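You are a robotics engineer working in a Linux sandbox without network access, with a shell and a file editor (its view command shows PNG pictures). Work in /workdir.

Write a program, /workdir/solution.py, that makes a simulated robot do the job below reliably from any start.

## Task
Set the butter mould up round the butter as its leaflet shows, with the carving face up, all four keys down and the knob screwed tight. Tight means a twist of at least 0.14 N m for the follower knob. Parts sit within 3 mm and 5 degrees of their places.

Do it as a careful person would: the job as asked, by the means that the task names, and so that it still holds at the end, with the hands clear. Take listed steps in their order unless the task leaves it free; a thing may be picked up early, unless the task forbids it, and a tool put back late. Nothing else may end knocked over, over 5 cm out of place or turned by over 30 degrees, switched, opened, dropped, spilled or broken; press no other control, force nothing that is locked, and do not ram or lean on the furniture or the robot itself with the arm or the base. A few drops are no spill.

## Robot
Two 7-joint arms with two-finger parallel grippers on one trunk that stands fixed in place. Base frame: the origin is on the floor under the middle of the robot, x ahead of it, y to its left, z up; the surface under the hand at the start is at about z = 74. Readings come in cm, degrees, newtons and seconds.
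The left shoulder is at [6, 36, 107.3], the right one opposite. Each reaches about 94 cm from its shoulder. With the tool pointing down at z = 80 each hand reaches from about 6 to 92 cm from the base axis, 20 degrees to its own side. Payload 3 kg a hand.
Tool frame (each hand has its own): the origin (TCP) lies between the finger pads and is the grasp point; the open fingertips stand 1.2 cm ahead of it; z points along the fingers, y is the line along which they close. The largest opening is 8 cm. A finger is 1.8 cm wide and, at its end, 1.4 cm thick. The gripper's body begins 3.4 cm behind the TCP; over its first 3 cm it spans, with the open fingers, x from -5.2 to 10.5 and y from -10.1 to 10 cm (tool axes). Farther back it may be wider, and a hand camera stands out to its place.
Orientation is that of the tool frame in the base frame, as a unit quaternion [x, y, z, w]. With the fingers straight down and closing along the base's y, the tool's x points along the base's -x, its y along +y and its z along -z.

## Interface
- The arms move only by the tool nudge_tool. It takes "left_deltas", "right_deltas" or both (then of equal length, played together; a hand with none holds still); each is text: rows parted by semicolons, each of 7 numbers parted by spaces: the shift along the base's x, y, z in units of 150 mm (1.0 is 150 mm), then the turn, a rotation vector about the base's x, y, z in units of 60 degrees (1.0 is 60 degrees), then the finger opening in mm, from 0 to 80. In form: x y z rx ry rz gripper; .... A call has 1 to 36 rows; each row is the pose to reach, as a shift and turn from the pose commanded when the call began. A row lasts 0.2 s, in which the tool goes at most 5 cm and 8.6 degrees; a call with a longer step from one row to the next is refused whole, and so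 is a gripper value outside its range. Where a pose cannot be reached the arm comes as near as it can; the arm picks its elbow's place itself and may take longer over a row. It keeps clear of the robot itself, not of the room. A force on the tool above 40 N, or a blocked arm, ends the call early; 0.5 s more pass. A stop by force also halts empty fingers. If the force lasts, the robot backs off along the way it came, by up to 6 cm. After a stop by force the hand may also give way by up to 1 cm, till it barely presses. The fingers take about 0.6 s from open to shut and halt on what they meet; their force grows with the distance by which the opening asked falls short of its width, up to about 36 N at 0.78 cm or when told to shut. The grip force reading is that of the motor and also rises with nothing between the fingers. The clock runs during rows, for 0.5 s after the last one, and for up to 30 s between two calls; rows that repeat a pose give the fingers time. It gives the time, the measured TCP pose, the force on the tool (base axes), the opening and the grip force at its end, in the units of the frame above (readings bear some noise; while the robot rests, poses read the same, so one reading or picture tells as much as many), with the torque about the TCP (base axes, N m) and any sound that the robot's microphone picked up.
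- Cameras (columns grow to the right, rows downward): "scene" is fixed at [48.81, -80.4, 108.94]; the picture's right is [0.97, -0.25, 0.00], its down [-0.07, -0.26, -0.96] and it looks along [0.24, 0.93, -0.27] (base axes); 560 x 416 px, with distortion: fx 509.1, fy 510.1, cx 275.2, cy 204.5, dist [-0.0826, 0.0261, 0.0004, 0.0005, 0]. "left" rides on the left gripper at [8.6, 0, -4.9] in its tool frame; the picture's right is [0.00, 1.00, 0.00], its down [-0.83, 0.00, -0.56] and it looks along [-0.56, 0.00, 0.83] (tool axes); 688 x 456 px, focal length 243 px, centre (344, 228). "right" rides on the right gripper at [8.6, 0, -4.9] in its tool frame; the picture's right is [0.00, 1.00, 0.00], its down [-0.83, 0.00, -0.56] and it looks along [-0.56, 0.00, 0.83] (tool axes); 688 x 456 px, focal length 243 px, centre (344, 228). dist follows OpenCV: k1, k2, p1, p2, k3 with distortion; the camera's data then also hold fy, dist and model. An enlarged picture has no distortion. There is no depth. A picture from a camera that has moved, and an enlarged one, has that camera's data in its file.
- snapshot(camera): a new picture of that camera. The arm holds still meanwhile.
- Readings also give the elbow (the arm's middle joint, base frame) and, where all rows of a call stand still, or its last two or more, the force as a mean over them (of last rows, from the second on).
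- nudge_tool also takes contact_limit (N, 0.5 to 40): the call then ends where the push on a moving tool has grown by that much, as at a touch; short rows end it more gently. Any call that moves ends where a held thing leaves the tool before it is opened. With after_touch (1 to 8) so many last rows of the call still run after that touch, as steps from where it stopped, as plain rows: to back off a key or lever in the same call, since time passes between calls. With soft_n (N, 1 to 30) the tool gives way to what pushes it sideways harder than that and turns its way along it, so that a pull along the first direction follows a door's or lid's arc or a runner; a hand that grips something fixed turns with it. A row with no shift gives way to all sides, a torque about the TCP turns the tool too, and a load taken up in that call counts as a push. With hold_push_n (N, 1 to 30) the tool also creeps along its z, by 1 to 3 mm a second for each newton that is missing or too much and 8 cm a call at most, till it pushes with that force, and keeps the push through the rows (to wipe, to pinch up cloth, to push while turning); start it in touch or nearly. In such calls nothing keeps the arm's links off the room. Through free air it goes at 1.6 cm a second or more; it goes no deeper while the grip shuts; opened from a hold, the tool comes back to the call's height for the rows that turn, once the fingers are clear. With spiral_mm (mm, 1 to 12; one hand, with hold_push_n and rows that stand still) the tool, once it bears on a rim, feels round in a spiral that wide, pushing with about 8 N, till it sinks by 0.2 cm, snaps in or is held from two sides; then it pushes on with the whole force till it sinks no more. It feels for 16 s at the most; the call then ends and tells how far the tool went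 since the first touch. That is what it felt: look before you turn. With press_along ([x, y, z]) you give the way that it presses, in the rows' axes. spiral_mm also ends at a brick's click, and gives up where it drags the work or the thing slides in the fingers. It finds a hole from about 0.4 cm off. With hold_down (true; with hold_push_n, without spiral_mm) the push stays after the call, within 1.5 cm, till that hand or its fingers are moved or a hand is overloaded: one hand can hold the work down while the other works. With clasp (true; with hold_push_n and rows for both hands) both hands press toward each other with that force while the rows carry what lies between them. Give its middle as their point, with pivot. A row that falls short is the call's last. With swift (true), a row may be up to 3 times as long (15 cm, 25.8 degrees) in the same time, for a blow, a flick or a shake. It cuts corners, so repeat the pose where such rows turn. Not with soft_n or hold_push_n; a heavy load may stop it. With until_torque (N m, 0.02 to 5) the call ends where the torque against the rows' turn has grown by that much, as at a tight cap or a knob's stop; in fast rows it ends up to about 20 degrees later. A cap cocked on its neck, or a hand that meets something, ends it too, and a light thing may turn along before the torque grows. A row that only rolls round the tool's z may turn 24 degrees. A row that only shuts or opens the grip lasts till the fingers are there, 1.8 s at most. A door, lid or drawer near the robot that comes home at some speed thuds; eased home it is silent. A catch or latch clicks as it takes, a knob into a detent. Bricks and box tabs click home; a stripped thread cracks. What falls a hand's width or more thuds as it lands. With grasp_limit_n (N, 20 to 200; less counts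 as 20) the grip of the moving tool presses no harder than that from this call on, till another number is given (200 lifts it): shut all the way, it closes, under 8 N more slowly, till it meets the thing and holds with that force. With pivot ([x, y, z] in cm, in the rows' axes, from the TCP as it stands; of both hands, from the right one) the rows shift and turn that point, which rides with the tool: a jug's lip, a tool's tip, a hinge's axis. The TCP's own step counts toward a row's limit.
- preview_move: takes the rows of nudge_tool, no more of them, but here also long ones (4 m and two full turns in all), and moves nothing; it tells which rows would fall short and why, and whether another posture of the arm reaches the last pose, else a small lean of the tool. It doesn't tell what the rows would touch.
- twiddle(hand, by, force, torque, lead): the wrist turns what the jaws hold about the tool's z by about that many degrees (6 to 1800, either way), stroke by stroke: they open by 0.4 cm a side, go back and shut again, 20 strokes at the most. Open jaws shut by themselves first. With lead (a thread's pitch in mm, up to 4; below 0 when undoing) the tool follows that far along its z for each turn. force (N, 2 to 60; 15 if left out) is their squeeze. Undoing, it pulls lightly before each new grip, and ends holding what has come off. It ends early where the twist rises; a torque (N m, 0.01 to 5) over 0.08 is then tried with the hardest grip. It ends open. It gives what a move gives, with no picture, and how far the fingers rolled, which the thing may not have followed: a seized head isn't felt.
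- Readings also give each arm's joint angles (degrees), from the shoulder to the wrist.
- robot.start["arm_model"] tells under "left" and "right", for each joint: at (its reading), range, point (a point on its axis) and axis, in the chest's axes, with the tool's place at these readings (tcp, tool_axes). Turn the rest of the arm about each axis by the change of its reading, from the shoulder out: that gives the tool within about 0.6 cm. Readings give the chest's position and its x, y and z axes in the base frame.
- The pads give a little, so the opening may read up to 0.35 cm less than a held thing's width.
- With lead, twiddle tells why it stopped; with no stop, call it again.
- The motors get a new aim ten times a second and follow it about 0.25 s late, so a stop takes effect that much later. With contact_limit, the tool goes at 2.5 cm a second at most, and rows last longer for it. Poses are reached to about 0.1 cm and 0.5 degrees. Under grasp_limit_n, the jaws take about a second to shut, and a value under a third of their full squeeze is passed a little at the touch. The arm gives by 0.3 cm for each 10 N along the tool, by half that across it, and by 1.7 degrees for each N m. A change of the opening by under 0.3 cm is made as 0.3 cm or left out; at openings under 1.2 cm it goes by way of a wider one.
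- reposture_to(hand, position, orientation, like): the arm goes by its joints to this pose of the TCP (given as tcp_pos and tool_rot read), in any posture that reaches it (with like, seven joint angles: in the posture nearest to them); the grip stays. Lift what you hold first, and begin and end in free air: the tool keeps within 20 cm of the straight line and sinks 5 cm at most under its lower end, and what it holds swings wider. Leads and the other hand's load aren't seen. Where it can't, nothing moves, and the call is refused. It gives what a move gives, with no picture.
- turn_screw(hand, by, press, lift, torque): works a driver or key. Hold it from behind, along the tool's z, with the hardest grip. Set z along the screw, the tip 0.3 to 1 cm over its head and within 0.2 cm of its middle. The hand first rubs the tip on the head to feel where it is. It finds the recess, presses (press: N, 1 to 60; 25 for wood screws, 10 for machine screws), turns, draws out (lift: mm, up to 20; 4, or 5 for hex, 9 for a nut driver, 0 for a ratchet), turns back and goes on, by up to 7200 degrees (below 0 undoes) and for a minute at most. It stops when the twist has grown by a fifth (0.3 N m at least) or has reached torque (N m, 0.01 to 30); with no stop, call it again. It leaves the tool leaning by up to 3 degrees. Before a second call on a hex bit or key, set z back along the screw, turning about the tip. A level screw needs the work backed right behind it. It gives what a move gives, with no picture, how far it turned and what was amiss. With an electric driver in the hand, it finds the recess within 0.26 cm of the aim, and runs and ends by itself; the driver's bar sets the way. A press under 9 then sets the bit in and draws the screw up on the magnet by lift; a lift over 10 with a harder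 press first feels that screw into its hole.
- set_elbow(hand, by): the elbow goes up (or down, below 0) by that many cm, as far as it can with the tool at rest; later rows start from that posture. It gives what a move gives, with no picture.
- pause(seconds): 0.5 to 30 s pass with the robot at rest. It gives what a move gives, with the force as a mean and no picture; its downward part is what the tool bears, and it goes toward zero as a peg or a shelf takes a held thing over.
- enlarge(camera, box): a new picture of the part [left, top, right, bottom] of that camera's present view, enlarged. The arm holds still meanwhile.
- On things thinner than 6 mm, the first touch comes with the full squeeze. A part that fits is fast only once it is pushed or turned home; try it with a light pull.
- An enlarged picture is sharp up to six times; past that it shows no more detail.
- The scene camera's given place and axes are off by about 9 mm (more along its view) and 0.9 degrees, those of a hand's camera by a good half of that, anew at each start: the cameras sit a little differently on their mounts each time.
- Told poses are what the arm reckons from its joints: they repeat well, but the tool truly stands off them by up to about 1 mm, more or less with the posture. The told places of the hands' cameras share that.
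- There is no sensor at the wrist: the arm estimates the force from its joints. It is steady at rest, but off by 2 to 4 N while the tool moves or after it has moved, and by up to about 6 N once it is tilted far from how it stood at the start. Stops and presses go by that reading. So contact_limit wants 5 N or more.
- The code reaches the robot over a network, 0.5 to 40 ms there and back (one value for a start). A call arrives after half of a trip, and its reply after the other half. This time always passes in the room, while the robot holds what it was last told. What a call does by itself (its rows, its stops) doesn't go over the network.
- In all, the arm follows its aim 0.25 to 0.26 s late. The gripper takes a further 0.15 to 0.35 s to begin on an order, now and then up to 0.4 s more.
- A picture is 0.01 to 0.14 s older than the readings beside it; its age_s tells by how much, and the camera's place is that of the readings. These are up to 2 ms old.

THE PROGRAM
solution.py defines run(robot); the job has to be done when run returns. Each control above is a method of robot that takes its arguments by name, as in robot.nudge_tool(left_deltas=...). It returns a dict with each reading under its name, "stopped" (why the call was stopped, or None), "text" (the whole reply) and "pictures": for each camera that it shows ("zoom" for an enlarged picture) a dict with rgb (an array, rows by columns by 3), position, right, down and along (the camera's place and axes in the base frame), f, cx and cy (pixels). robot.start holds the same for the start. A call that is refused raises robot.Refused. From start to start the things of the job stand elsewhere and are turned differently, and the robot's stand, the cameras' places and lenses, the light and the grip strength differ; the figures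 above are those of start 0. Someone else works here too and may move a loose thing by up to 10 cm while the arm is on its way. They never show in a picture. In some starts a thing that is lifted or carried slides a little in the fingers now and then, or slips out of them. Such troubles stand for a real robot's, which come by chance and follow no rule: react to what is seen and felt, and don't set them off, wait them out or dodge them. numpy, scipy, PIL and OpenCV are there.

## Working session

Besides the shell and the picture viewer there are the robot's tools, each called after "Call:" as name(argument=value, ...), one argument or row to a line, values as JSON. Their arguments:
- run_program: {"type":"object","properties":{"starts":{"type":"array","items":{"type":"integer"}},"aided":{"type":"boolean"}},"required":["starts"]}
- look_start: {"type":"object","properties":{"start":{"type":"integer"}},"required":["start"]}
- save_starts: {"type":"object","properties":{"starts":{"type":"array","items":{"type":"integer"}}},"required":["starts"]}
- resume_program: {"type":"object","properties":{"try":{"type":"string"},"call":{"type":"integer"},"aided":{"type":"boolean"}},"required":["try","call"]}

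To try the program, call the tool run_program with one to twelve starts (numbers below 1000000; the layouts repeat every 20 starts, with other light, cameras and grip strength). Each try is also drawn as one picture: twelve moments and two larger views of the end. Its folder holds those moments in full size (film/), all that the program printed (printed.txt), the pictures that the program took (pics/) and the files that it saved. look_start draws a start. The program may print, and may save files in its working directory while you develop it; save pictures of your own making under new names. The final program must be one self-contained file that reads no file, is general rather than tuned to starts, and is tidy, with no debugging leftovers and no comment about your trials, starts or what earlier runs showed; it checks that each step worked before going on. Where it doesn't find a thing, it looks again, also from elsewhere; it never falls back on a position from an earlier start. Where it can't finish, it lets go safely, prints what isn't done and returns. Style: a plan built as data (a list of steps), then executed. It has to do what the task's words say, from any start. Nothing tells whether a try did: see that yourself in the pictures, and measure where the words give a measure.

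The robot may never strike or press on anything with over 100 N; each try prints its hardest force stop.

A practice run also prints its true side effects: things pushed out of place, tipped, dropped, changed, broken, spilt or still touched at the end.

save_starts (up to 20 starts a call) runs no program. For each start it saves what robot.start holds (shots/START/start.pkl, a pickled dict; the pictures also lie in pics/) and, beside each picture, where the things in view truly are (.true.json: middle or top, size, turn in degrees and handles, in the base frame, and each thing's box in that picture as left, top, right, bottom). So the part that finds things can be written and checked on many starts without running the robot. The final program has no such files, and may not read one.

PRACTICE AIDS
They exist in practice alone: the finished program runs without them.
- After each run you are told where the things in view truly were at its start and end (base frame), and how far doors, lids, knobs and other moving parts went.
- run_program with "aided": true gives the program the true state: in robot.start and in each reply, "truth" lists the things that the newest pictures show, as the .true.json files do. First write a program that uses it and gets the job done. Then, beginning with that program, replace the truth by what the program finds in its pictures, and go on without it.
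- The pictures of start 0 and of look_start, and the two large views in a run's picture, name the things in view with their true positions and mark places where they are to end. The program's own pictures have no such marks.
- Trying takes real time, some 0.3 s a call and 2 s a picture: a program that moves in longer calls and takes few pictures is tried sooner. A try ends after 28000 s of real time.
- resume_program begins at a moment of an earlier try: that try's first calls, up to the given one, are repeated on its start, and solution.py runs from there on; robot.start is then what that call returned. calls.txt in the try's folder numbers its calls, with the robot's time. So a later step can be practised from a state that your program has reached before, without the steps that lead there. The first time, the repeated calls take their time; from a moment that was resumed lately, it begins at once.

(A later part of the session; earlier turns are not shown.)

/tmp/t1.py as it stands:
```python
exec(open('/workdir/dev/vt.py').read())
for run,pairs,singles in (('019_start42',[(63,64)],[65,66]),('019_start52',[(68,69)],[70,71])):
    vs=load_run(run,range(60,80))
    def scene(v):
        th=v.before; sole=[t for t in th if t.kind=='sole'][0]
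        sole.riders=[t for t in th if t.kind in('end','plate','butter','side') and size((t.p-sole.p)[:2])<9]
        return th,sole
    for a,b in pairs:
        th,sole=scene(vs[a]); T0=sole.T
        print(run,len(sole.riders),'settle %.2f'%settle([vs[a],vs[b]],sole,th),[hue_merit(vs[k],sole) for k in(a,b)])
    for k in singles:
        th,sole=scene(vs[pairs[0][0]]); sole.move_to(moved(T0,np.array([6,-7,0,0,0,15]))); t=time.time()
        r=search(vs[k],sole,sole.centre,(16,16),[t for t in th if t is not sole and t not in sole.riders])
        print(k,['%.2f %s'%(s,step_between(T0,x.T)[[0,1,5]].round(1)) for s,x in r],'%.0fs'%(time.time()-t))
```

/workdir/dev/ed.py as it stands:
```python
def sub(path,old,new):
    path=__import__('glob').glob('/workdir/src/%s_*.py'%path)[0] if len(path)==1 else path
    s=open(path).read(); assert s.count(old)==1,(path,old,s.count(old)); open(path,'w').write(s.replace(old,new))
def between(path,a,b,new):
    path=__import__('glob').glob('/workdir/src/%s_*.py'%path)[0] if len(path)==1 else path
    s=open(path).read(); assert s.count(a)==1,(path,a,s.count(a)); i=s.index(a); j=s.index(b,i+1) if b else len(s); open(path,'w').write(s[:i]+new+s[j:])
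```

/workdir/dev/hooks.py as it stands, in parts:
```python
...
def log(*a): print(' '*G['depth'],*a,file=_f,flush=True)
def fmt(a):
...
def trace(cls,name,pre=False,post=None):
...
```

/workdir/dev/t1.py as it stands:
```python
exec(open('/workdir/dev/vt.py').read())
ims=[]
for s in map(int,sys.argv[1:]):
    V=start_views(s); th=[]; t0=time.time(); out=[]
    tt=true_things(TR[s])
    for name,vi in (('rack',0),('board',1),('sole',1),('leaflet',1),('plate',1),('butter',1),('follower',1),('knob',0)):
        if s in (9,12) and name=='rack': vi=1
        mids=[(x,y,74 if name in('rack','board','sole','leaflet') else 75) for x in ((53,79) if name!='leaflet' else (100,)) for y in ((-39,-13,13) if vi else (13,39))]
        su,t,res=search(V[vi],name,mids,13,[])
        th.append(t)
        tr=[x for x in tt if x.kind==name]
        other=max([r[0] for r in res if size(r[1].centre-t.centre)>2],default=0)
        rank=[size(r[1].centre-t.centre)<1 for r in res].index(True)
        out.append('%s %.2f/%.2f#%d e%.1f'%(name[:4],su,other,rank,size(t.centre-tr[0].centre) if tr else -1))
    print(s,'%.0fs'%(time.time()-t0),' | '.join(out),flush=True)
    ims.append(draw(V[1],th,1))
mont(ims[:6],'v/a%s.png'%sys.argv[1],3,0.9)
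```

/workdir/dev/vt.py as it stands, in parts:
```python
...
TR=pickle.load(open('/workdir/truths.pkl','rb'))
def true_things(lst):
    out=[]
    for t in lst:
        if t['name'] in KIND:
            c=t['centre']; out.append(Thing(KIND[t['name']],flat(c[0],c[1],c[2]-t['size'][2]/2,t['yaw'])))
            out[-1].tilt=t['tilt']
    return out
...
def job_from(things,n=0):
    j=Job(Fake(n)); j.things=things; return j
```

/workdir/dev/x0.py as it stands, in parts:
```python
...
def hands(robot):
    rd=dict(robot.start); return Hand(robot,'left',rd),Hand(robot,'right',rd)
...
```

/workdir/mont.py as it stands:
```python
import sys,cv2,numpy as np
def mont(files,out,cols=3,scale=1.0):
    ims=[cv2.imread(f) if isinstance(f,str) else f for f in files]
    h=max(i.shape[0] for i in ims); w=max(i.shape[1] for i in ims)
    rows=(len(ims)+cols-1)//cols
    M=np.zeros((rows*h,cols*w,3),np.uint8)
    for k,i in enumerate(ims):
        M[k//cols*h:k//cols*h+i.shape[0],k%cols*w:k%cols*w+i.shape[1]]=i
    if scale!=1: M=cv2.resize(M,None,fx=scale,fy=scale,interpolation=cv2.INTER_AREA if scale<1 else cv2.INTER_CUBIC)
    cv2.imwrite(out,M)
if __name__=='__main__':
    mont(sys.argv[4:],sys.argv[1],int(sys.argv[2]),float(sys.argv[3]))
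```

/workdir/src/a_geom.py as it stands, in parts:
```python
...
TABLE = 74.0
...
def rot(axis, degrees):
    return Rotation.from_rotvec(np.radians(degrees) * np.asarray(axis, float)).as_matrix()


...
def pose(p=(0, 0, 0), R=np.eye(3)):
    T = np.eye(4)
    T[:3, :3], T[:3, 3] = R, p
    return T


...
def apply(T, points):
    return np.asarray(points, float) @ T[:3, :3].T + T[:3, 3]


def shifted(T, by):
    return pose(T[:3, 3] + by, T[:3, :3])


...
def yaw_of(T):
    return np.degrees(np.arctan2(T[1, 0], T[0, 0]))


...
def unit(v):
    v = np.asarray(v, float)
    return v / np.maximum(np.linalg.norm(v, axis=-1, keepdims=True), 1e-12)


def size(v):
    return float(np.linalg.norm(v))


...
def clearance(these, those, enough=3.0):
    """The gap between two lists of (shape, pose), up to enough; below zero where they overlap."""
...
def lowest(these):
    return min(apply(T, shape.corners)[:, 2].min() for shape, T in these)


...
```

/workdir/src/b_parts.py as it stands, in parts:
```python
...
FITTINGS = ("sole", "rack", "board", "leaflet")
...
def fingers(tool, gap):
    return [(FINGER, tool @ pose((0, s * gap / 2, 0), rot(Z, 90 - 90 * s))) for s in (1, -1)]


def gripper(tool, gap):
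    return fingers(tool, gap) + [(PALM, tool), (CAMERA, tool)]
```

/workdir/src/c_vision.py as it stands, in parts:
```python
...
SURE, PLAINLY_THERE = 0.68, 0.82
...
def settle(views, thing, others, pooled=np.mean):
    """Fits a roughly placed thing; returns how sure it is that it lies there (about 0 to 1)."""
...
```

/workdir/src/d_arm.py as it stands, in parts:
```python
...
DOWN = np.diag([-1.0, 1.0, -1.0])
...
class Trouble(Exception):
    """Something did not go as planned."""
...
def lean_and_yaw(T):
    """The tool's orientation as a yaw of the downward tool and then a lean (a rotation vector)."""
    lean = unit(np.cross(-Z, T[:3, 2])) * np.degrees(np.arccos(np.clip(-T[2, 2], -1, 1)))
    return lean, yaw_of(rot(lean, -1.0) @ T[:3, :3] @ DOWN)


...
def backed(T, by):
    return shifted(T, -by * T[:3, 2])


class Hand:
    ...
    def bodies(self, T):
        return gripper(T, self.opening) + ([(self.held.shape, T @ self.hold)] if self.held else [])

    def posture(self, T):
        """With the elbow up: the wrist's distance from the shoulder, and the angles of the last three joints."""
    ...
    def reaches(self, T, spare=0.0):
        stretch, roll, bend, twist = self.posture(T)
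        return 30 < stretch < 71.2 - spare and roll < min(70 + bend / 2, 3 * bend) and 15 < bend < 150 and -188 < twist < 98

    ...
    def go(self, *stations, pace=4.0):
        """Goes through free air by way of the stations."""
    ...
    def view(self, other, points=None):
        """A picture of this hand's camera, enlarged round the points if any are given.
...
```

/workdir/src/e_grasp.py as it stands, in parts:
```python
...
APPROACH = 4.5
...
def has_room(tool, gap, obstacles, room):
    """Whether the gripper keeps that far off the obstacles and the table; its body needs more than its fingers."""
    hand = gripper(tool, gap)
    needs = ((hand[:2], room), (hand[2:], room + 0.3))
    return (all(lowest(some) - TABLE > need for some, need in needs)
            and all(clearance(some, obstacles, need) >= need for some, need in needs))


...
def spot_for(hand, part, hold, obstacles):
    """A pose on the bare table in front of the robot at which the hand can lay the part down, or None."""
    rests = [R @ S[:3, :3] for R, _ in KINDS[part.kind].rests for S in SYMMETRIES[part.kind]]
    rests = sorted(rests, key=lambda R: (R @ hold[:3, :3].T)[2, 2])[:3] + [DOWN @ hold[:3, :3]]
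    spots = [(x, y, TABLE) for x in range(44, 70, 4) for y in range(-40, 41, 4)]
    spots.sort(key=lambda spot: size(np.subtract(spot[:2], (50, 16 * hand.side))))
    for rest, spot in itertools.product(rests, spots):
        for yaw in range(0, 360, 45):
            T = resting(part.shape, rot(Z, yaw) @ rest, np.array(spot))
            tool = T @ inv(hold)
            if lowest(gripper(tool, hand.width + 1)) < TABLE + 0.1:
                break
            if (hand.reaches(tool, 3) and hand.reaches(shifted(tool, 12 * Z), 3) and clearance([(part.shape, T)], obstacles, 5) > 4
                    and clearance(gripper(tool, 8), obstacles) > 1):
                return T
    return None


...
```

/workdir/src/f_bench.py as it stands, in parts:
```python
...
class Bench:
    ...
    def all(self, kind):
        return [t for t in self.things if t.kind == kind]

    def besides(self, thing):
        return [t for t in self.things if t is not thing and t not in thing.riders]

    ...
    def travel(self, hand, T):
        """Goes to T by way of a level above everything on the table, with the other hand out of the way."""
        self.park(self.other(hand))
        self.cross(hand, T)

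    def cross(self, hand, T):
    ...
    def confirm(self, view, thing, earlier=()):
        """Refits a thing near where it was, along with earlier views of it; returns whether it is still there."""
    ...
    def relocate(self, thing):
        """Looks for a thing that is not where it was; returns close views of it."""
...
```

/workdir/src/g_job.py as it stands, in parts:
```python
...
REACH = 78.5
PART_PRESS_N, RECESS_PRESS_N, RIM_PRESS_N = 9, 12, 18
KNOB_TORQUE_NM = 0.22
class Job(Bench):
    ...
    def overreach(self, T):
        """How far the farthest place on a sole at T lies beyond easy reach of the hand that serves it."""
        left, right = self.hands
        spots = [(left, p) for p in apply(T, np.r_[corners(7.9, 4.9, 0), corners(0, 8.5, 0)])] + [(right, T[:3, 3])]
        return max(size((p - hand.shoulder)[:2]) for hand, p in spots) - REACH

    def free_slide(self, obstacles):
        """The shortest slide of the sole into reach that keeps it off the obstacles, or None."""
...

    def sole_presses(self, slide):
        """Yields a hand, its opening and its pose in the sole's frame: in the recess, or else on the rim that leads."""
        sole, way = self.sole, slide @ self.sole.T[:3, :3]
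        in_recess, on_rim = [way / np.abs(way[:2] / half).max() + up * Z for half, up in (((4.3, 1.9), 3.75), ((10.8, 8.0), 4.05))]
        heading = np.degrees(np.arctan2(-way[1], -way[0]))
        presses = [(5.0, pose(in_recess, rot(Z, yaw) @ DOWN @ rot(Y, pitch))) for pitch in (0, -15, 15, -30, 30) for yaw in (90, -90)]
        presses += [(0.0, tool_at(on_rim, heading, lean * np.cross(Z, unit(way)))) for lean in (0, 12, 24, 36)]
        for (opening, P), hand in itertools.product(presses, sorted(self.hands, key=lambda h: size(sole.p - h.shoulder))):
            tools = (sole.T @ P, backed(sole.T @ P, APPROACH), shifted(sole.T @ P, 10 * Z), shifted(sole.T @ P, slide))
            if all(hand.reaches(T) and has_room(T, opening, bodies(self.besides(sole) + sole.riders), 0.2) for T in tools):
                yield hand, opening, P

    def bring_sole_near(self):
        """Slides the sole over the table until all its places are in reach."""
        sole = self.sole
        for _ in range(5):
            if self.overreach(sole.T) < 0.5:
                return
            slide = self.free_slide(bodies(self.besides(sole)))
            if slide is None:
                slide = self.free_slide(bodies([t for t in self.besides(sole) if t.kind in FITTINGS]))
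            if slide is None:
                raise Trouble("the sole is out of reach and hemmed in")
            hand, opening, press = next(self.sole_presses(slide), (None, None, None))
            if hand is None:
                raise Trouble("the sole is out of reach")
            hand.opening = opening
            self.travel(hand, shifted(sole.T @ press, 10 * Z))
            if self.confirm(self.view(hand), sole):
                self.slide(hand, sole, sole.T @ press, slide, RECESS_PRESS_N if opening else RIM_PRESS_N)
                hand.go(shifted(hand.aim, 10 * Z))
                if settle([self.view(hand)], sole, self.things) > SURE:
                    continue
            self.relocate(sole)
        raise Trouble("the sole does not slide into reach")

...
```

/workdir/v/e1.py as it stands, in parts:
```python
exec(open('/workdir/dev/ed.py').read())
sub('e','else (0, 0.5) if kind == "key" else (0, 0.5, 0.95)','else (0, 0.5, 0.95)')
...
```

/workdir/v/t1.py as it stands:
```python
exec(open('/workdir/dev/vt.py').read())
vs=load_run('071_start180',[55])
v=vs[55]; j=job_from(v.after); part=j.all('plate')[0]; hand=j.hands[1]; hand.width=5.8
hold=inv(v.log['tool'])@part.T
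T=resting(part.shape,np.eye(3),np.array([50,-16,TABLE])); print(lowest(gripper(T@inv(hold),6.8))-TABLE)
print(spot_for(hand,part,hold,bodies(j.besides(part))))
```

```bash
cd /workdir; grep -H "> relocate" runs/0[5-7]*/log.txt | awk '{print $1,$4}' | sed 's/@.*//; s#runs/##; s#/log.txt:##' | sort | uniq -c | awk '{print $2":"$3"x"$1}' | tr '\n' ' ' | cut -c1-3000; echo; ls runs/071_start180; cat v/cov.py | head -30; ps aux | grep hold3 | wc -l
```

```text
053_start96:solex1 054_start91:keyx1 054_start91:platex1 054_start91:rackx1 054_start94:keyx1 054_start94:rackx1 063_start101:sidex1 063_start42:endx2 064_start106:keyx1 064_start108:platex1 064_start110:endx1 064_start110:keyx2 064_start121:endx2 065_start117:knobx3 065_start118:solex1 065_start130:endx1 065_start141:sidex2 067_start148:endx1 067_start150:butterx1 067_start153:keyx1 067_start157:endx2 067_start157:solex3 068_start160:followerx1 068_start160:keyx4 068_start160:platex2 068_start162:followerx1 068_start162:keyx1 068_start162:knobx1 068_start165:keyx1 068_start167:keyx3 068_start167:rackx1 068_start171:butterx4 068_start174:followerx1 068_start174:keyx2 068_start174:rackx1 069_start161:butterx1 069_start169:solex1 069_start175:keyx6 069_start175:solex1 069_start176:followerx1 069_start178:boardx3 069_start178:knobx1 069_start178:rackx3 069_start178:solex3 070_start169:keyx1 070_start169:rackx1 070_start182:solex1 070_start183:platex1 070_start187:keyx1 070_start187:rackx1 070_start194:keyx1 070_start194:rackx1 071_start161:solex2 071_start180:endx1 071_start180:solex2 071_start184:solex6 071_start185:solex7 071_start188:solex3 071_start190:solex13 

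calls.txt
film
film.png
log.pkl
log.txt
pics
printed.txt
solution.py
exec(open('/workdir/dev/vt.py').read())
# sole presses in all layouts, plain and moved
rng=np.random.default_rng(0)
for s in range(20):
    th=[t for t in true_things(TR[s]) if t.kind!='leaflet']
    j=job_from(th,s); sole=j.sole; T0=sole.T; row=[]
    for d in (0*X,10*X,7*X+7*Y,7*X-7*Y):
        sole.T=shifted(T0,d)
        if clearance(bodies([sole]),bodies(j.besides(sole)))<0 and d.any(): row.append('.'); continue
        if j.overreach(sole.T)<0.5: row.append('ok'); continue
        sl=j.free_slide(bodies(j.besides(sole)))
        if sl is None: sl=j.free_slide(bodies([t for t in j.besides(sole) if t.kind in FITTINGS]))
        if sl is None: row.append('HEMMED'); continue
        p=next(j.sole_presses(sl),None)
        row.append('%s o%.0f l%.0f %s'%(p[0].name[0],p[1],size(lean_and_yaw(p[2])[0]),sl[:2].round(0)) if p else 'NONE')
    print(s,' | '.join(row),flush=True)
3
```

```bash
cd /workdir; export OMP_NUM_THREADS=1 OPENBLAS_NUM_THREADS=1; for r in 053_start96 065_start118 069_start169 069_start175 070_start182; do echo $r; grep -B3 -A14 "> relocate sole" runs/$r/log.txt | grep -v "^ *\*" | grep "sole" | head -6 | cut -c1-170; done; cat v/cov.py >/dev/null; python3 v/cov.py
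```

```text
053_start96
  confirm v8 True sole@[72.21 -6.21 75.35]/98/t0 step[ 0.01  0.02 -0.05  0.02 -0.   -0.06] sol 245/292 true[-0.01 -0.09  0.05] 
  > relocate sole@[59.85 -6.13 75.41]/99/t0 call 26 t 98.6
   best_in sole 0.47 sole@[72.55 -6.6  75.41]/97/t0 
   best_in sole 0.43 sole@[72.69 -6.6  75.43]/97/t0 
   best_in sole 0.81 sole@[78.85 -5.81 75.39]/97/t0 (6s)
   examine [v14,v15] sole@[78.77 -5.79 75.37]/97/t0 sol 519/699 true[ 0.03 -0.11  0.03] 
065_start118
  confirm v8 True sole@[67.74  0.57 75.45]/11/t0 step[ 0.02 -0.01  0.02  0.   -0.03  0.04] sol 245/290 true[-0.04 -0.07 -0.05] 
  > relocate sole@[66.22  0.02 75.41]/13/t0 call 25 t 87.7
   best_in sole 0.66 sole@[58.28  1.49 75.42]/10/t0 
   examine [v11,v12] sole@[58.29  1.48 75.41]/10/t0 sol 456/682 true[-0.09  0.02 -0.01] 
  confirm v16 True sole@[58.33  1.51 75.41]/10/t0 step[ 0.04  0.03 -0.    0.02 -0.    0.  ] sol 184/221 true[-0.13 -0.01 -0.01] 
  confirm v17 True sole@[58.33  1.53 75.41]/10/t0 step[ 0.    0.02 -0.    0.03 -0.04 -0.  ] sol 176/202 true[-0.13 -0.03 -0.01] 
069_start169
 > bring_sole_near call 19 t 47.0
  confirm v8 True sole@[76.88 -2.56 75.42]/89/t0 step[ 0.05  0.03 -0.01  0.02  0.07  0.08] sol 227/251 true[-0.08 -0.14 -0.02] 
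  > relocate sole@[65.36  0.   75.41]/90/t0 call 25 t 91.4
   best_in sole 0.49 sole@[80.08 -4.06 75.43]/87/t0 
   best_in sole 0.89 sole@[86.4  -1.23 75.4 ]/86/t0 (4s)
   best_in sole 0.86 sole@[86.38 -1.28 75.44]/86/t0 (3s)
069_start175
  confirm v8 True sole@[72.18 -2.36 75.42]/176/t0 step[ 0.11 -0.21  0.02  0.05 -0.    0.02] sol 259/340 true[-0.08  0.06 -0.02] 
  > relocate sole@[65.13  0.4  75.4 ]/176/t0 call 27 t 97.2
   best_in sole 0.77 sole@[67.25  3.65 75.43]/176/t0 
  confirm v17 True sole@[67.25  3.6  75.42]/176/t0 step[ 0.02 -0.01  0.02 -0.02  0.07  0.05] sol 180/210 true[-0.05 -0.   -0.02] 
  confirm v18 True sole@[67.25  3.58 75.43]/176/t0 step[ 0.   -0.02  0.    0.02  0.02 -0.  ] sol 158/189 true[-0.05  0.02 -0.03] 
070_start182
  confirm v8 True sole@[74.03 -0.32 75.45]/80/t0 step[ 0.08  0.04  0.02  0.07  0.04 -0.02] sol 208/251 true[ 0.07  0.02 -0.05] 
  > relocate sole@[64.66 -0.42 75.42]/81/t0 call 27 t 106.5
   best_in sole 0.82 sole@[64.13 -3.54 75.45]/81/t0 (4s)
  confirm v17 True sole@[64.18 -3.47 75.42]/82/t0 step[ 0.01  0.06 -0.    0.04  0.    0.21] sol 190/226 true[ 0.12 -0.03 -0.02] 
  confirm v18 True sole@[64.21 -3.49 75.44]/82/t0 step[ 0.02 -0.02  0.02  0.02 -0.01  0.06] sol 186/210 true[ 0.09 -0.01 -0.04] 
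0 r o5 l0 [-11.  -1.] | r o0 l0 [-20.   0.] | . | .
1 r o5 l0 [-5.  0.] | r o5 l0 [-16.   0.] | . | .
2 r o5 l0 [-9. -1.] | r o0 l0 [-19.   0.] | . | .
3 l o5 l0 [-3.  1.] | l o5 l0 [-13.   1.] | . | .
4 r o5 l0 [-5. -0.] | r o5 l15 [-15.   0.] | . | .
5 r o5 l0 [-13.   1.] | r o5 l0 [-22.   2.] | . | .
6 l o5 l0 [-2.  1.] | l o5 l0 [-12.   1.] | . | .
7 r o5 l0 [-19.   0.] | r o0 l0 [-29.   0.] | . | .
8 r o5 l0 [-5. -1.] | r o5 l0 [-15.  -1.] | . | .
9 r o5 l0 [-12.   3.] | r o0 l12 [-22.   4.] | . | .
10 l o5 l0 [-8.  0.] | l o0 l0 [-18.   0.] | . | .
11 r o5 l0 [-18.   6.] | r o5 l0 [-27.   7.] | r o5 l0 [-24.   0.] | .
12 r o5 l0 [-8.  2.] | l o5 l15 [-18.   2.] | l o5 l0 [-15.  -5.] | .
13 ok | r o5 l0 [-5. -0.] | . | r o5 l0 [-4.  4.]
14 r o5 l0 [-12.   5.] | r o0 l12 [-21.   6.] | l o5 l15 [-19.  -2.] | .
15 r o5 l0 [-8.  3.] | r o5 l15 [-18.   3.] | . | .
16 r o5 l0 [-13.   0.] | l o5 l30 [-23.   0.] | . | .
17 r o5 l0 [-9.  1.] | r o5 l0 [-20.   0.] | . | .
18 l o5 l0 [-4. -1.] | l o5 l0 [-14.  -1.] | . | .
19 ok | l o5 l0 [-12.  -1.] | . | .
```

```bash
cd /workdir; export OMP_NUM_THREADS=1 OPENBLAS_NUM_THREADS=1; rm -rf src_ctx12_start; cp -r src src_ctx12_start; cat dev/ed.py; cat v/rim.py; cat > v/e.py <<'E'
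exec(open('/workdir/dev/ed.py').read())
between('g','    def sole_presses(self, slide):','    def bring_sole_near(self):','''    def sole_presses(self, slide):
        """Yields a hand, its opening and a pose in the sole's frame that sets the fingertips in the recess, on the side that leads.

        Spread fingers keep the sole from turning; shut ones can lean, and so reach farther.
        """
        sole, way = self.sole, unit(slide @ self.sole.T[:3, :3])
        spot, heading = way / np.abs(way[:2] / (4.3, 1.9)).max() + 2.55 * Z, np.degrees(np.arctan2(way[1], way[0]))
        spread = [(5.0, rot(Z, yaw) @ DOWN @ rot(Y, pitch)) for pitch in (0, -15, 15) for yaw in (90, -90)]
        shut = [(0.0, rot(np.cross(Z, way), lean) @ rot(Z, heading + yaw) @ DOWN) for lean in (12, 20, 28, 36) for yaw in (90, -90, 180)]
        for (opening, R), hand in itertools.product(spread + shut, sorted(self.hands, key=lambda h: size(sole.p - h.shoulder))):
            tips = np.vstack([apply(T, shape.corners) for shape, T in fingers(pose(R=R), opening)])
            press = pose(spot - tips[tips[:, 2] < tips[:, 2].min() + 0.01].mean(0), R)
            tool = sole.T @ press
            if (all(hand.reaches(T) and has_room(T, opening, bodies(self.besides(sole) + sole.riders), 0.2)
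                    for T in (tool, backed(tool, APPROACH), shifted(tool, 10 * Z), shifted(tool, slide)))
                    and clearance(gripper(tool, opening)[2:], bodies([sole])) > 0.6):
                yield hand, opening, press

''')
sub('g','RECESS_PRESS_N if opening else RIM_PRESS_N','SOLE_PRESS_N')
sub('g','PART_PRESS_N, RECESS_PRESS_N, RIM_PRESS_N = 9, 12, 18','PART_PRESS_N, SOLE_PRESS_N = 9, 12')
sub('e','''    for rest, spot in itertools.product(rests, spots):''','''    for rest, room, spot in itertools.product(rests, (4.0, 1.5), spots):''')
sub('e','''            if lowest(gripper(tool, hand.width + 1)) < TABLE + 0.1:''','''            if not has_room(tool, hand.width + 1, [], -0.25):''')
sub('e','''obstacles, 5) > 4
''','''obstacles, 5) > room
''')
E
python3 v/e.py; python3 v/t1.py; python3 v/cov.py; ps aux | grep hold3 | wc -l
```

```text
def sub(path,old,new):
    path=__import__('glob').glob('/workdir/src/%s_*.py'%path)[0] if len(path)==1 else path
    s=open(path).read(); assert s.count(old)==1,(path,old,s.count(old)); open(path,'w').write(s.replace(old,new))
def between(path,a,b,new):
    path=__import__('glob').glob('/workdir/src/%s_*.py'%path)[0] if len(path)==1 else path
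    s=open(path).read(); assert s.count(a)==1,(path,a,s.count(a)); i=s.index(a); j=s.index(b,i+1) if b else len(s); open(path,'w').write(s[:i]+new+s[j:])
_sp=Job.sole_presses
Job.sole_presses=lambda s,slide:(p for p in _sp(s,slide) if p[1]==0)
0.06948554738950463
[[-0.707  0.707  0.    44.   ]
 [-0.707 -0.707  0.    -8.   ]
 [ 0.     0.     1.    74.   ]
 [ 0.     0.     0.     1.   ]]
0 r o5 l0 [-11.  -1.] | r o0 l20 [-20.   0.] | . | .
1 r o5 l0 [-5.  0.] | r o5 l0 [-16.   0.] | . | .
2 r o5 l0 [-9. -1.] | r o0 l20 [-19.   0.] | . | .
3 l o5 l0 [-3.  1.] | l o5 l0 [-13.   1.] | . | .
4 r o5 l0 [-5. -0.] | r o5 l15 [-15.   0.] | . | .
5 r o5 l0 [-13.   1.] | r o5 l0 [-22.   2.] | . | .
6 l o5 l0 [-2.  1.] | l o5 l0 [-12.   1.] | . | .
7 r o5 l0 [-19.   0.] | NONE | . | .
8 r o5 l0 [-5. -1.] | r o5 l0 [-15.  -1.] | . | .
9 r o5 l0 [-12.   3.] | NONE | . | .
10 l o5 l0 [-8.  0.] | NONE | . | .
11 r o5 l0 [-18.   6.] | r o5 l0 [-27.   7.] | r o5 l0 [-24.   0.] | .
12 r o5 l0 [-8.  2.] | l o5 l15 [-18.   2.] | l o5 l0 [-15.  -5.] | .
13 ok | r o5 l0 [-5. -0.] | . | r o5 l0 [-4.  4.]
14 r o5 l0 [-12.   5.] | NONE | l o5 l15 [-19.  -2.] | .
15 r o5 l0 [-8.  3.] | r o5 l15 [-18.   3.] | . | .
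16 r o5 l0 [-13.   0.] | r o0 l12 [-23.   0.] | . | .
17 r o5 l0 [-9.  1.] | r o5 l0 [-20.   0.] | . | .
18 l o5 l0 [-4. -1.] | l o5 l0 [-14.  -1.] | . | .
19 ok | l o5 l0 [-12.  -1.] | . | .
3
```

```bash
cd /workdir; export OMP_NUM_THREADS=1 OPENBLAS_NUM_THREADS=1; cat > v/t2.py <<'E'
exec(open('/workdir/dev/vt.py').read())
for s in (7,9,10,14):
    al=true_things(TR[s]); th=[t for t in al if t.kind!='leaflet']
    j=job_from(th,s); sole=j.sole; sole.T=shifted(sole.T,10*X)
    slide=j.free_slide(bodies(j.besides(sole)))
    print(s,sole.p,yaw_of(sole.T),slide,[t.p for t in al if t.kind=='leaflet'])
    way=unit(slide @ sole.T[:3, :3])
    spot, heading = way / np.abs(way[:2] / (4.3, 1.9)).max() + 2.55 * Z, np.degrees(np.arctan2(way[1], way[0]))
    for lean in (20,28,36):
      for yaw in (90,-90,180):
        R=rot(np.cross(Z, way), lean) @ rot(Z, heading + yaw) @ DOWN; opening=0
        tips = np.vstack([apply(T, shape.corners) for shape, T in fingers(pose(R=R), opening)])
        press = pose(spot - tips[tips[:, 2] < tips[:, 2].min() + 0.01].mean(0), R); tool=sole.T@press
        Ts=(tool, backed(tool, APPROACH), shifted(tool, 10 * Z), shifted(tool, slide))
        print('  ',lean,yaw,[''.join('01'[int(h.reaches(T))] for T in Ts) for h in j.hands],''.join('01'[int(has_room(T,0,bodies(j.besides(sole)),0.2))] for T in Ts),'%.1f'%clearance(gripper(tool, opening)[2:], bodies([sole])),np.array(j.hands[1].posture(tool)).round(0))
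E
python3 v/t2.py
```

```text
7 [89.4 -5.7 74. ] -13.000000000000002 [-29.   0.   0.] []
   20 90 ['0001', '0000'] 1111 1.2 [ 72.  10.  45. 118.]
   20 -90 ['0000', '0110'] 1111 1.2 [ 72.  10.  45. -62.]
   20 180 ['0001', '1110'] 1111 2.0 [71. 11. 41. 29.]
   28 90 ['0000', '0000'] 1111 0.3 [ 70.  21.  29. 127.]
   28 -90 ['0000', '1110'] 1111 0.3 [ 70.  21.  29. -53.]
   28 180 ['0000', '1110'] 1111 1.7 [69. 22. 27. 39.]
   36 90 ['0100', '0000'] 1111 -0.5 [  69.   40.   19. -215.]
   36 -90 ['0000', '1110'] 1111 -0.5 [ 69.  40.  19. -35.]
   36 180 ['0100', '1010'] 1111 1.3 [68. 43. 18. 59.]
9 [86.8 -2.7 74. ] -91.0 [-21.666   3.82    0.   ] []
   20 90 ['0000', '0000'] 1111 1.5 [ 73.  14.  53. 132.]
   20 -90 ['0000', '0001'] 1111 1.5 [ 73.  14.  53. -48.]
   20 180 ['0000', '0101'] 1111 2.4 [73. 14. 52. 42.]
   28 90 ['0100', '0001'] 1111 0.7 [  72.   24.   42. -220.]
   28 -90 ['0000', '0111'] 1111 0.7 [ 72.  24.  42. -40.]
   28 180 ['0110', '1110'] 1111 2.0 [71. 26. 38. 52.]
   36 90 ['0110', '0000'] 1111 -0.1 [  71.   40.   31. -205.]
   36 -90 ['0000', '1110'] 1111 -0.1 [ 71.  40.  31. -25.]
   36 180 ['1110', '1110'] 1111 1.8 [70. 42. 30. 67.]
10 [86.6 10.1 74. ] -99.0 [-18.   0.   0.] []
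   20 90 ['1110', '0000'] 1111 1.5 [ 79.  13.  53. 128.]
   20 -90 ['0000', '0001'] 1111 1.5 [ 79.  13.  53. -52.]
   20 180 ['1110', '0001'] 1111 2.4 [78. 13. 52. 38.]
   28 90 ['1110', '0000'] 1111 0.7 [ 77.  21.  45. 134.]
   28 -90 ['0000', '0001'] 1111 0.7 [ 77.  21.  45. -46.]
   28 180 ['1110', '0001'] 1111 2.0 [76. 21. 45. 44.]
   36 90 ['0010', '0001'] 1111 -0.1 [  75.   30.   38. -219.]
   36 -90 ['0000', '0001'] 1111 -0.1 [ 75.  30.  38. -39.]
   36 180 ['0010', '0000'] 1111 1.8 [75. 31. 38. 52.]
14 [87.1 -4.4 74. ] -88.0 [-21.25    5.694   0.   ] []
   20 90 ['0000', '0000'] 1111 1.2 [  73.   15.   54. -224.]
   20 -90 ['0000', '0001'] 1111 1.2 [ 73.  15.  54. -44.]
   20 180 ['0000', '0101'] 1111 2.0 [73. 16. 54. 47.]
   28 90 ['0100', '0001'] 1111 0.4 [  72.   26.   43. -215.]
   28 -90 ['0000', '0111'] 1111 0.4 [ 72.  26.  43. -35.]
   28 180 ['0100', '1110'] 1111 1.8 [71. 27. 40. 57.]
   36 90 ['0110', '0001'] 1111 -0.4 [  71.   42.   34. -200.]
   36 -90 ['0000', '1111'] 1111 -0.4 [ 71.  42.  34. -20.]
   36 180 ['0110', '1110'] 1111 1.4 [70. 43. 33. 72.]
```

```bash
cd /workdir; export OMP_NUM_THREADS=1 OPENBLAS_NUM_THREADS=1; cat > v/e.py <<'E'
exec(open('/workdir/dev/ed.py').read())
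between('g','    def sole_presses(self, slide):','    # ------------------------------------------------ picking up','''    def sole_presses(self, slide):
        """Yields a hand, its opening, a pose in the sole's frame that sets the fingertips in the recess, and how far to slide.

        Spread fingers keep the sole from turning. Shut ones can lean, and so reach farther, but only for a first stretch.
        """
        sole, way = self.sole, unit(slide @ self.sole.T[:3, :3])
        spot, heading = way / np.abs(way[:2] / (4.3, 1.9)).max() + 2.55 * Z, np.degrees(np.arctan2(way[1], way[0]))
        spread = [(5.0, rot(Z, yaw) @ DOWN @ rot(Y, pitch), slide) for pitch in (0, -15, 15) for yaw in (90, -90)]
        shut = [(0.0, rot(np.cross(Z, way), lean) @ rot(Z, heading + yaw) @ DOWN, min(length, size(slide)) * unit(slide))
                for lean in (12, 20, 26, 32, 38) for length in (9, 5) for yaw in (90, -90, 180)]
        for (opening, R, by), hand in itertools.product(spread + shut, sorted(self.hands, key=lambda h: size(sole.p - h.shoulder))):
            tips = np.vstack([apply(T, shape.corners) for shape, T in fingers(pose(R=R), opening)])
            press = pose(spot - tips[tips[:, 2] < tips[:, 2].min() + 0.01].mean(0), R)
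            tool = sole.T @ press
            if (all(hand.reaches(T) and has_room(T, opening, bodies(self.besides(sole) + sole.riders), 0.2)
                    for T in (tool, shifted(tool, 10 * Z), shifted(tool, by), backed(shifted(tool, by), APPROACH)))
                    and clearance(gripper(tool, opening)[2:], bodies([sole])) > 0.6):
                yield hand, opening, press, by

    def bring_sole_near(self):
        """Slides the sole over the table until all its places are in reach."""
        sole = self.sole
        for _ in range(6):
            if self.overreach(sole.T) < 0.5:
                return
            slide = self.free_slide(bodies(self.besides(sole)))
            if slide is None:
                slide = self.free_slide(bodies([t for t in self.besides(sole) if t.kind in FITTINGS]))
            if slide is None:
                raise Trouble("the sole is out of reach and hemmed in")
            hand, opening, press, by = next(self.sole_presses(slide), [None] * 4)
            if hand is None:
                raise Trouble("the sole is out of reach")
            hand.opening = opening
            self.travel(hand, shifted(sole.T @ press, 10 * Z))
            if self.confirm(self.view(hand), sole):
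                self.slide(hand, sole, sole.T @ press, by, SOLE_PRESS_N)
                hand.go(shifted(hand.aim, 8 * Z))
                if settle([self.view(hand)], sole, self.things) > SURE:
                    continue
            self.relocate(sole)
        raise Trouble("the sole does not slide into reach")

''')
E
python3 v/e.py; python3 v/cov.py | grep "o0\|NONE"; ps aux | grep hold3 | wc -l
```

```text
0 r o5 l0 [-11.  -1.] | r o0 l20 [-20.   0.] | . | .
2 r o5 l0 [-9. -1.] | r o0 l20 [-19.   0.] | . | .
7 r o5 l0 [-19.   0.] | r o0 l20 [-29.   0.] | . | .
9 r o5 l0 [-12.   3.] | r o0 l32 [-22.   4.] | . | .
10 l o5 l0 [-8.  0.] | l o0 l20 [-18.   0.] | . | .
14 r o5 l0 [-12.   5.] | r o0 l32 [-21.   6.] | l o5 l15 [-19.  -2.] | .
16 r o5 l0 [-13.   0.] | r o0 l12 [-23.   0.] | . | .
3
```

```bash
cd /workdir; cat > v/rim.py <<'E'
_sp=Job.sole_presses
def _forced(s,slide):
    ps=[p for p in _sp(s,slide) if p[1]==0]
    ps.sort(key=lambda p:-size(lean_and_yaw(p[2])[0]).__round__()*(size(p[3])>8.9 or size(slide)<9))
    for p in ps[:1]: log('PRESS',p[0].name,lean_and_yaw(s.sole.T@p[2]),p[3]); yield p
Job.sole_presses=_forced
trace(Job,'slide',post=lambda s,a,r:fmt(a[1]))
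_settle=settle
def settle(views,thing,*a):
    r=_settle(views,thing,*a)
    if ('survey',) in G['job'].done and len(views)==1: log('settle %.2f'%r,fmt(thing))
    return r
PLAN=PLAN[:2]
E
dev/mk.sh a-h dev/hooks.py v/rim.py; cat dev/mk.sh
```

```text
2095 solution.py
#!/bin/bash
# usage: dev/mk.sh 'a-d' extra.py...   builds solution.py
cd /workdir; r=$1; shift
cat src/[$r]_*.py "$@" > solution.py
python3 -m py_compile solution.py && wc -l solution.py
```

Call:
run_program(
  starts=[169,180,187,190,194],
  aided=true,
)

```text
start 169: the program ran to its end; ended at 137 s after 42 calls; force stops 0; side effects: none; picture: runs/072_start169/film.png
truly, at the start (base frame, cm): mould sole middle [76.8, -2.7, 75.4], turned -91.0 degrees; mould end middle [71.3, 36.7, 78.5], turned -94.0 degrees; mould side middle [82.7, 26.9, 78.0], turned -94.0 degrees; mould end middle [70.9, 30.7, 78.5], turned -94.0 degrees; mould side middle [88.1, 26.5, 78.0], turned -94.0 degrees; mould key middle [75.9, 23.8, 77.2], turned -94.0 degrees; mould key middle [75.5, 17.8, 77.2], turned -94.0 degrees; mould key middle [70.9, 24.2, 77.2], turned -94.0 degrees; mould key middle [70.5, 18.2, 77.2], turned -94.0 degrees; carved print plate middle [76.9, -34.5, 75.8], turned -102.0 degrees; butter block middle [87.7, -20.0, 77.4], turned -8.0 degrees; mould follower middle [59.1, -24.9, 76.5], turned 54.0 degrees; follower knob middle [64.7, 25.3, 77.6], turned -79.0 degrees; mould rack middle [76.2, 27.3, 74.9], turned -94.0 degrees; mould parts board middle [75.9, -26.6, 74.6], turned -92.0 degrees; striped shirt middle [77.2, 54.6, 77.0], its own corners (two of the hem, then the upper outer ends) [[78.3, 51.4, 74.9], [79.0, 54.0, 74.1], [85.8, 60.4, 74.1], [67.2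, 51.8, 74.2]], the middle of its top edge [75.5, 58.9, 74.2], 21% lying open
truly, at the end (base frame, cm): mould sole middle [64.9, -0.7, 75.4], turned -92.0 degrees; mould end middle [71.3, 36.7, 78.5], turned -94.0 degrees; mould side middle [82.7, 26.9, 78.0], turned -94.0 degrees; mould end middle [70.9, 30.7, 78.5], turned -94.0 degrees; mould side middle [88.1, 26.5, 78.0], turned -94.0 degrees; mould key middle [75.9, 23.8, 77.2], turned -94.0 degrees; mould key middle [75.5, 17.8, 77.2], turned -94.0 degrees; mould key middle [70.9, 24.2, 77.2], turned -94.0 degrees; mould key middle [70.5, 18.2, 77.2], turned -94.0 degrees; carved print plate middle [76.9, -34.5, 75.8], turned -102.0 degrees; butter block middle [87.7, -20.0, 77.4], turned -8.0 degrees; mould follower middle [59.1, -24.9, 76.5], turned 54.0 degrees; follower knob middle [64.7, 25.3, 77.6], turned -79.0 degrees; striped shirt middle [77.2, 54.6, 77.0], its own corners (two of the hem, then the upper outer ends) [[78.3, 51.4, 74.9], [79.0, 54.0, 74.1], [85.8, 60.4, 74.1], [67.2, 51.8, 74.2]], the middle of its top edge [75.5, 58.9, 74.2], 21% lying open; mould rack middle [76.2, 27.3, 74.9], turned -94.0 degrees; mould parts board middle [75.9, -26.6, 74.6], turned -92.0 degrees
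The mould is set up.

start 180: the program ran to its end; ended at 138 s after 43 calls; force stops 0; side effects: none; picture: runs/072_start180/film.png
truly, at the start (base frame, cm): mould sole middle [74.6, -0.9, 75.4], turned -90.0 degrees; mould end middle [65.7, 34.4, 78.5], turned -91.0 degrees; mould side middle [77.6, 25.3, 78.0], turned -91.0 degrees; mould end middle [65.6, 28.4, 78.5], turned -91.0 degrees; mould side middle [83.1, 25.2, 78.0], turned -91.0 degrees; mould key middle [71.1, 21.8, 77.2], turned -91.0 degrees; mould key middle [71.0, 15.8, 77.2], turned -91.0 degrees; mould key middle [66.1, 21.9, 77.2], turned -91.0 degrees; mould key middle [66.0, 15.9, 77.2], turned -91.0 degrees; carved print plate middle [71.3, -25.4, 75.8], turned -89.0 degrees; butter block middle [79.2, -21.8, 77.4], turned -93.0 degrees; mould follower middle [56.5, -28.2, 76.8], turned -39.0 degrees; follower knob middle [60.2, 16.2, 77.6], turned 74.0 degrees; mould rack middle [71.1, 25.3, 74.9], turned -91.0 degrees; mould parts board middle [71.3, -25.4, 74.6], turned -89.0 degrees; striped shirt middle [72.2, 54.6, 77.0], its own corners (two of the hem, then the upper outer ends) [[73.3, 51.4, 74.9], [74.0, 54.0, 74.1], [80.8, 60.4, 74.1], [62.2, 51.9, 74.2]], the middle of its top edge [70.5, 58.9, 74.2], 21% lying open
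truly, at the end (base frame, cm): mould sole middle [64.1, -1.8, 75.4], turned -85.0 degrees; mould end middle [65.7, 34.4, 78.5], turned -91.0 degrees; mould side middle [77.6, 25.3, 78.0], turned -91.0 degrees; mould end middle [65.6, 28.4, 78.5], turned -91.0 degrees; mould side middle [83.1, 25.2, 78.0], turned -91.0 degrees; mould key middle [71.1, 21.8, 77.2], turned -91.0 degrees; mould key middle [71.0, 15.8, 77.2], turned -91.0 degrees; mould key middle [66.1, 21.9, 77.2], turned -91.0 degrees; mould key middle [66.0, 15.9, 77.2], turned -91.0 degrees; carved print plate middle [71.3, -25.4, 75.8], turned -89.0 degrees; butter block middle [79.2, -21.8, 77.4], turned -93.0 degrees; mould follower middle [56.5, -28.2, 76.8], turned -39.0 degrees; follower knob middle [60.2, 16.2, 77.6], turned 74.0 degrees; striped shirt middle [72.2, 54.6, 77.0], its own corners (two of the hem, then the upper outer ends) [[73.3, 51.4, 74.9], [74.0, 54.0, 74.1], [80.8, 60.4, 74.1], [62.2, 51.9, 74.2]], the middle of its top edge [70.5, 58.9, 74.2], 21% lying open; mould rack middle [71.1, 25.3, 74.9], turned -91.0 degrees; mould parts board middle [71.3, -25.4, 74.6], turned -89.0 degrees
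The mould is set up.

start 187: the program ran to its end; ended at 1481 s after 628 calls; force stops 0; side effects: none; picture: runs/072_start187/film.png
truly, at the start (base frame, cm): mould sole middle [79.4, -5.7, 75.4], turned -13.0 degrees; mould end middle [70.2, 30.7, 78.5], turned -89.0 degrees; mould side middle [82.2, 21.8, 78.0], turned -89.0 degrees; mould end middle [70.2, 24.7, 78.5], turned -89.0 degrees; mould side middle [87.7, 21.8, 78.0], turned -89.0 degrees; mould key middle [75.8, 18.2, 77.2], turned -89.0 degrees; mould key middle [75.8, 12.2, 77.2], turned -89.0 degrees; mould key middle [70.8, 18.2, 77.2], turned -89.0 degrees; mould key middle [70.8, 12.2, 77.2], turned -89.0 degrees; carved print plate middle [75.0, -33.8, 75.8], turned -83.0 degrees; butter block middle [86.8, -34.4, 77.4], turned 119.0 degrees; mould follower middle [58.8, -30.3, 76.5], turned 41.0 degrees; follower knob middle [62.9, 17.1, 77.6], turned 86.0 degrees; mould rack middle [75.7, 21.7, 74.9], turned -89.0 degrees; mould parts board middle [75.9, -31.1, 74.6], turned -89.0 degrees; striped shirt middle [77.2, 49.6, 77.0], its own corners (two of the hem, then the upper outer ends) [[78.3, 46.4, 74.9], [79.0, 49.0, 74.1], [85.8, 55.4, 74.1], [67.2, 46.8, 74.2]], the middle of its top edge [75.5, 53.9, 74.2], 21% lying open
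truly, at the end (base frame, cm): mould sole middle [63.4, -5.0, 75.4], turned -11.0 degrees; mould end middle [70.2, 30.7, 78.5], turned -89.0 degrees; mould side middle [82.2, 21.8, 78.0], turned -89.0 degrees; mould end middle [70.2, 24.7, 78.5], turned -89.0 degrees; mould side middle [87.7, 21.8, 78.0], turned -89.0 degrees; mould key middle [75.8, 18.2, 77.2], turned -89.0 degrees; mould key middle [75.8, 12.2, 77.2], turned -89.0 degrees; mould key middle [70.8, 18.2, 77.2], turned -89.0 degrees; mould key middle [70.8, 12.2, 77.2], turned -89.0 degrees; carved print plate middle [75.0, -33.8, 75.8], turned -83.0 degrees; butter block middle [86.8, -34.4, 77.4], turned 119.0 degrees; mould follower middle [58.8, -30.3, 76.5], turned 41.0 degrees; follower knob middle [62.9, 17.1, 77.6], turned 86.0 degrees; striped shirt middle [77.2, 49.6, 77.0], its own corners (two of the hem, then the upper outer ends) [[78.3, 46.4, 74.9], [79.0, 49.0, 74.1], [85.8, 55.4, 74.1], [67.2, 46.8, 74.2]], the middle of its top edge [75.5, 53.9, 74.2], 21% lying open; mould parts board middle [75.9, -31.1, 74.6], turned -89.0 degrees; mould rack middle [75.7, 21.7, 74.9], turned -89.0 degrees
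bring sole near: the sole does not slide into reach
bring sole near: the sole does not slide into reach
bring sole near: the sole does not slide into reach
bring sole near: the sole does not slide into reach
bring sole near: the sole does not slide into reach
Not done: bring sole near

start 190: the program ran to its end; ended at 141 s after 41 calls; force stops 0; side effects: none; picture: runs/072_start190/film.png
truly, at the start (base frame, cm): mould sole middle [76.6, 10.1, 75.4], turned -99.0 degrees; mould end middle [68.6, 49.0, 78.5], turned -97.0 degrees; mould side middle [79.3, 38.5, 78.0], turned -97.0 degrees; mould end middle [67.8, 43.0, 78.5], turned -97.0 degrees; mould side middle [84.8, 37.8, 78.0], turned -97.0 degrees; mould key middle [72.4, 35.9, 77.2], turned -97.0 degrees; mould key middle [71.7, 29.9, 77.2], turned -97.0 degrees; mould key middle [67.5, 36.5, 77.2], turned -97.0 degrees; mould key middle [66.7, 30.6, 77.2], turned -97.0 degrees; carved print plate middle [67.7, -21.7, 75.8], turned 98.0 degrees; butter block middle [85.8, -17.8, 77.4], turned -179.0 degrees; mould follower middle [54.5, -13.5, 76.4], turned -60.0 degrees; follower knob middle [60.1, 32.3, 77.6], turned -148.0 degrees; mould parts board middle [72.1, -17.2, 74.6], turned -88.0 degrees; mould rack middle [72.9, 39.3, 74.9], turned -97.0 degrees
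truly, at the end (base frame, cm): mould sole middle [68.2, 10.6, 75.4], turned -93.0 degrees; mould end middle [68.6, 49.0, 78.5], turned -97.0 degrees; mould side middle [79.3, 38.5, 78.0], turned -97.0 degrees; mould end middle [67.8, 43.0, 78.5], turned -97.0 degrees; mould side middle [84.8, 37.8, 78.0], turned -97.0 degrees; mould key middle [72.4, 35.9, 77.2], turned -97.0 degrees; mould key middle [71.7, 29.9, 77.2], turned -97.0 degrees; mould key middle [67.5, 36.5, 77.2], turned -97.0 degrees; mould key middle [66.7, 30.6, 77.2], turned -97.0 degrees; carved print plate middle [67.7, -21.7, 75.8], turned 98.0 degrees; butter block middle [85.8, -17.8, 77.4], turned -179.0 degrees; mould follower middle [54.5, -13.5, 76.4], turned -60.0 degrees; follower knob middle [60.1, 32.3, 77.6], turned -148.0 degrees; mould rack middle [72.9, 39.3, 74.9], turned -97.0 degrees; striped shirt middle [72.2, 64.6, 77.0], its own corners (two of the hem, then the upper outer ends) [[73.3, 61.4, 74.9], [74.0, 64.0, 74.1], [80.8, 70.4, 74.1], [62.2, 61.9, 74.2]], the middle of its top edge [70.5, 68.9, 74.2], 21% lying open
The mould is set up.

start 194: the program ran to its end; ended at 157 s after 50 calls; force stops 0; side effects: none; picture: runs/072_start194/film.png
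truly, at the start (base frame, cm): mould sole middle [77.1, -4.4, 75.4], turned -88.0 degrees; mould end middle [71.2, 39.1, 78.5], turned -89.0 degrees; mould side middle [83.3, 30.3, 78.0], turned -89.0 degrees; mould end middle [71.3, 33.1, 78.5], turned -89.0 degrees; mould side middle [88.8, 30.4, 78.0], turned -89.0 degrees; mould key middle [76.8, 26.7, 77.2], turned -89.0 degrees; mould key middle [76.9, 20.7, 77.2], turned -89.0 degrees; mould key middle [71.8, 26.6, 77.2], turned -89.0 degrees; mould key middle [71.9, 20.6, 77.2], turned -89.0 degrees; carved print plate middle [78.3, -30.5, 75.8], turned -84.0 degrees; butter block middle [90.4, -32.4, 77.4], turned -41.0 degrees; mould follower middle [65.2, -26.1, 76.8], turned -10.0 degrees; follower knob middle [59.1, 20.8, 76.2], turned -134.0 degrees; mould rack middle [76.8, 30.2, 74.9], turned -89.0 degrees
truly, at the end (base frame, cm): mould sole middle [66.5, 1.0, 75.4], turned -94.0 degrees; mould end middle [71.2, 39.1, 78.5], turned -89.0 degrees; mould side middle [83.3, 30.3, 78.0], turned -89.0 degrees; mould end middle [71.3, 33.1, 78.5], turned -89.0 degrees; mould side middle [88.8, 30.4, 78.0], turned -89.0 degrees; mould key middle [76.8, 26.7, 77.2], turned -89.0 degrees; mould key middle [76.9, 20.7, 77.2], turned -89.0 degrees; mould key middle [71.8, 26.6, 77.2], turned -89.0 degrees; mould key middle [71.9, 20.6, 77.2], turned -89.0 degrees; carved print plate middle [78.3, -30.5, 75.8], turned -84.0 degrees; butter block middle [90.4, -32.4, 77.4], turned -41.0 degrees; mould follower middle [65.2, -26.1, 76.8], turned -10.0 degrees; follower knob middle [59.1, 20.8, 76.2], turned -134.0 degrees; striped shirt middle [77.1, 54.6, 77.0], its own corners (two of the hem, then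 the upper outer ends) [[78.3, 51.4, 74.9], [79.0, 54.0, 74.1], [85.8, 60.4, 74.1], [67.2, 51.9, 74.2]], the middle of its top edge [75.5, 59.0, 74.2], 21% lying open; mould rack middle [76.8, 30.2, 74.9], turned -89.0 degrees; mould parts board middle [78.3, -30.5, 74.6], turned -84.0 degrees
The mould is set up.
```

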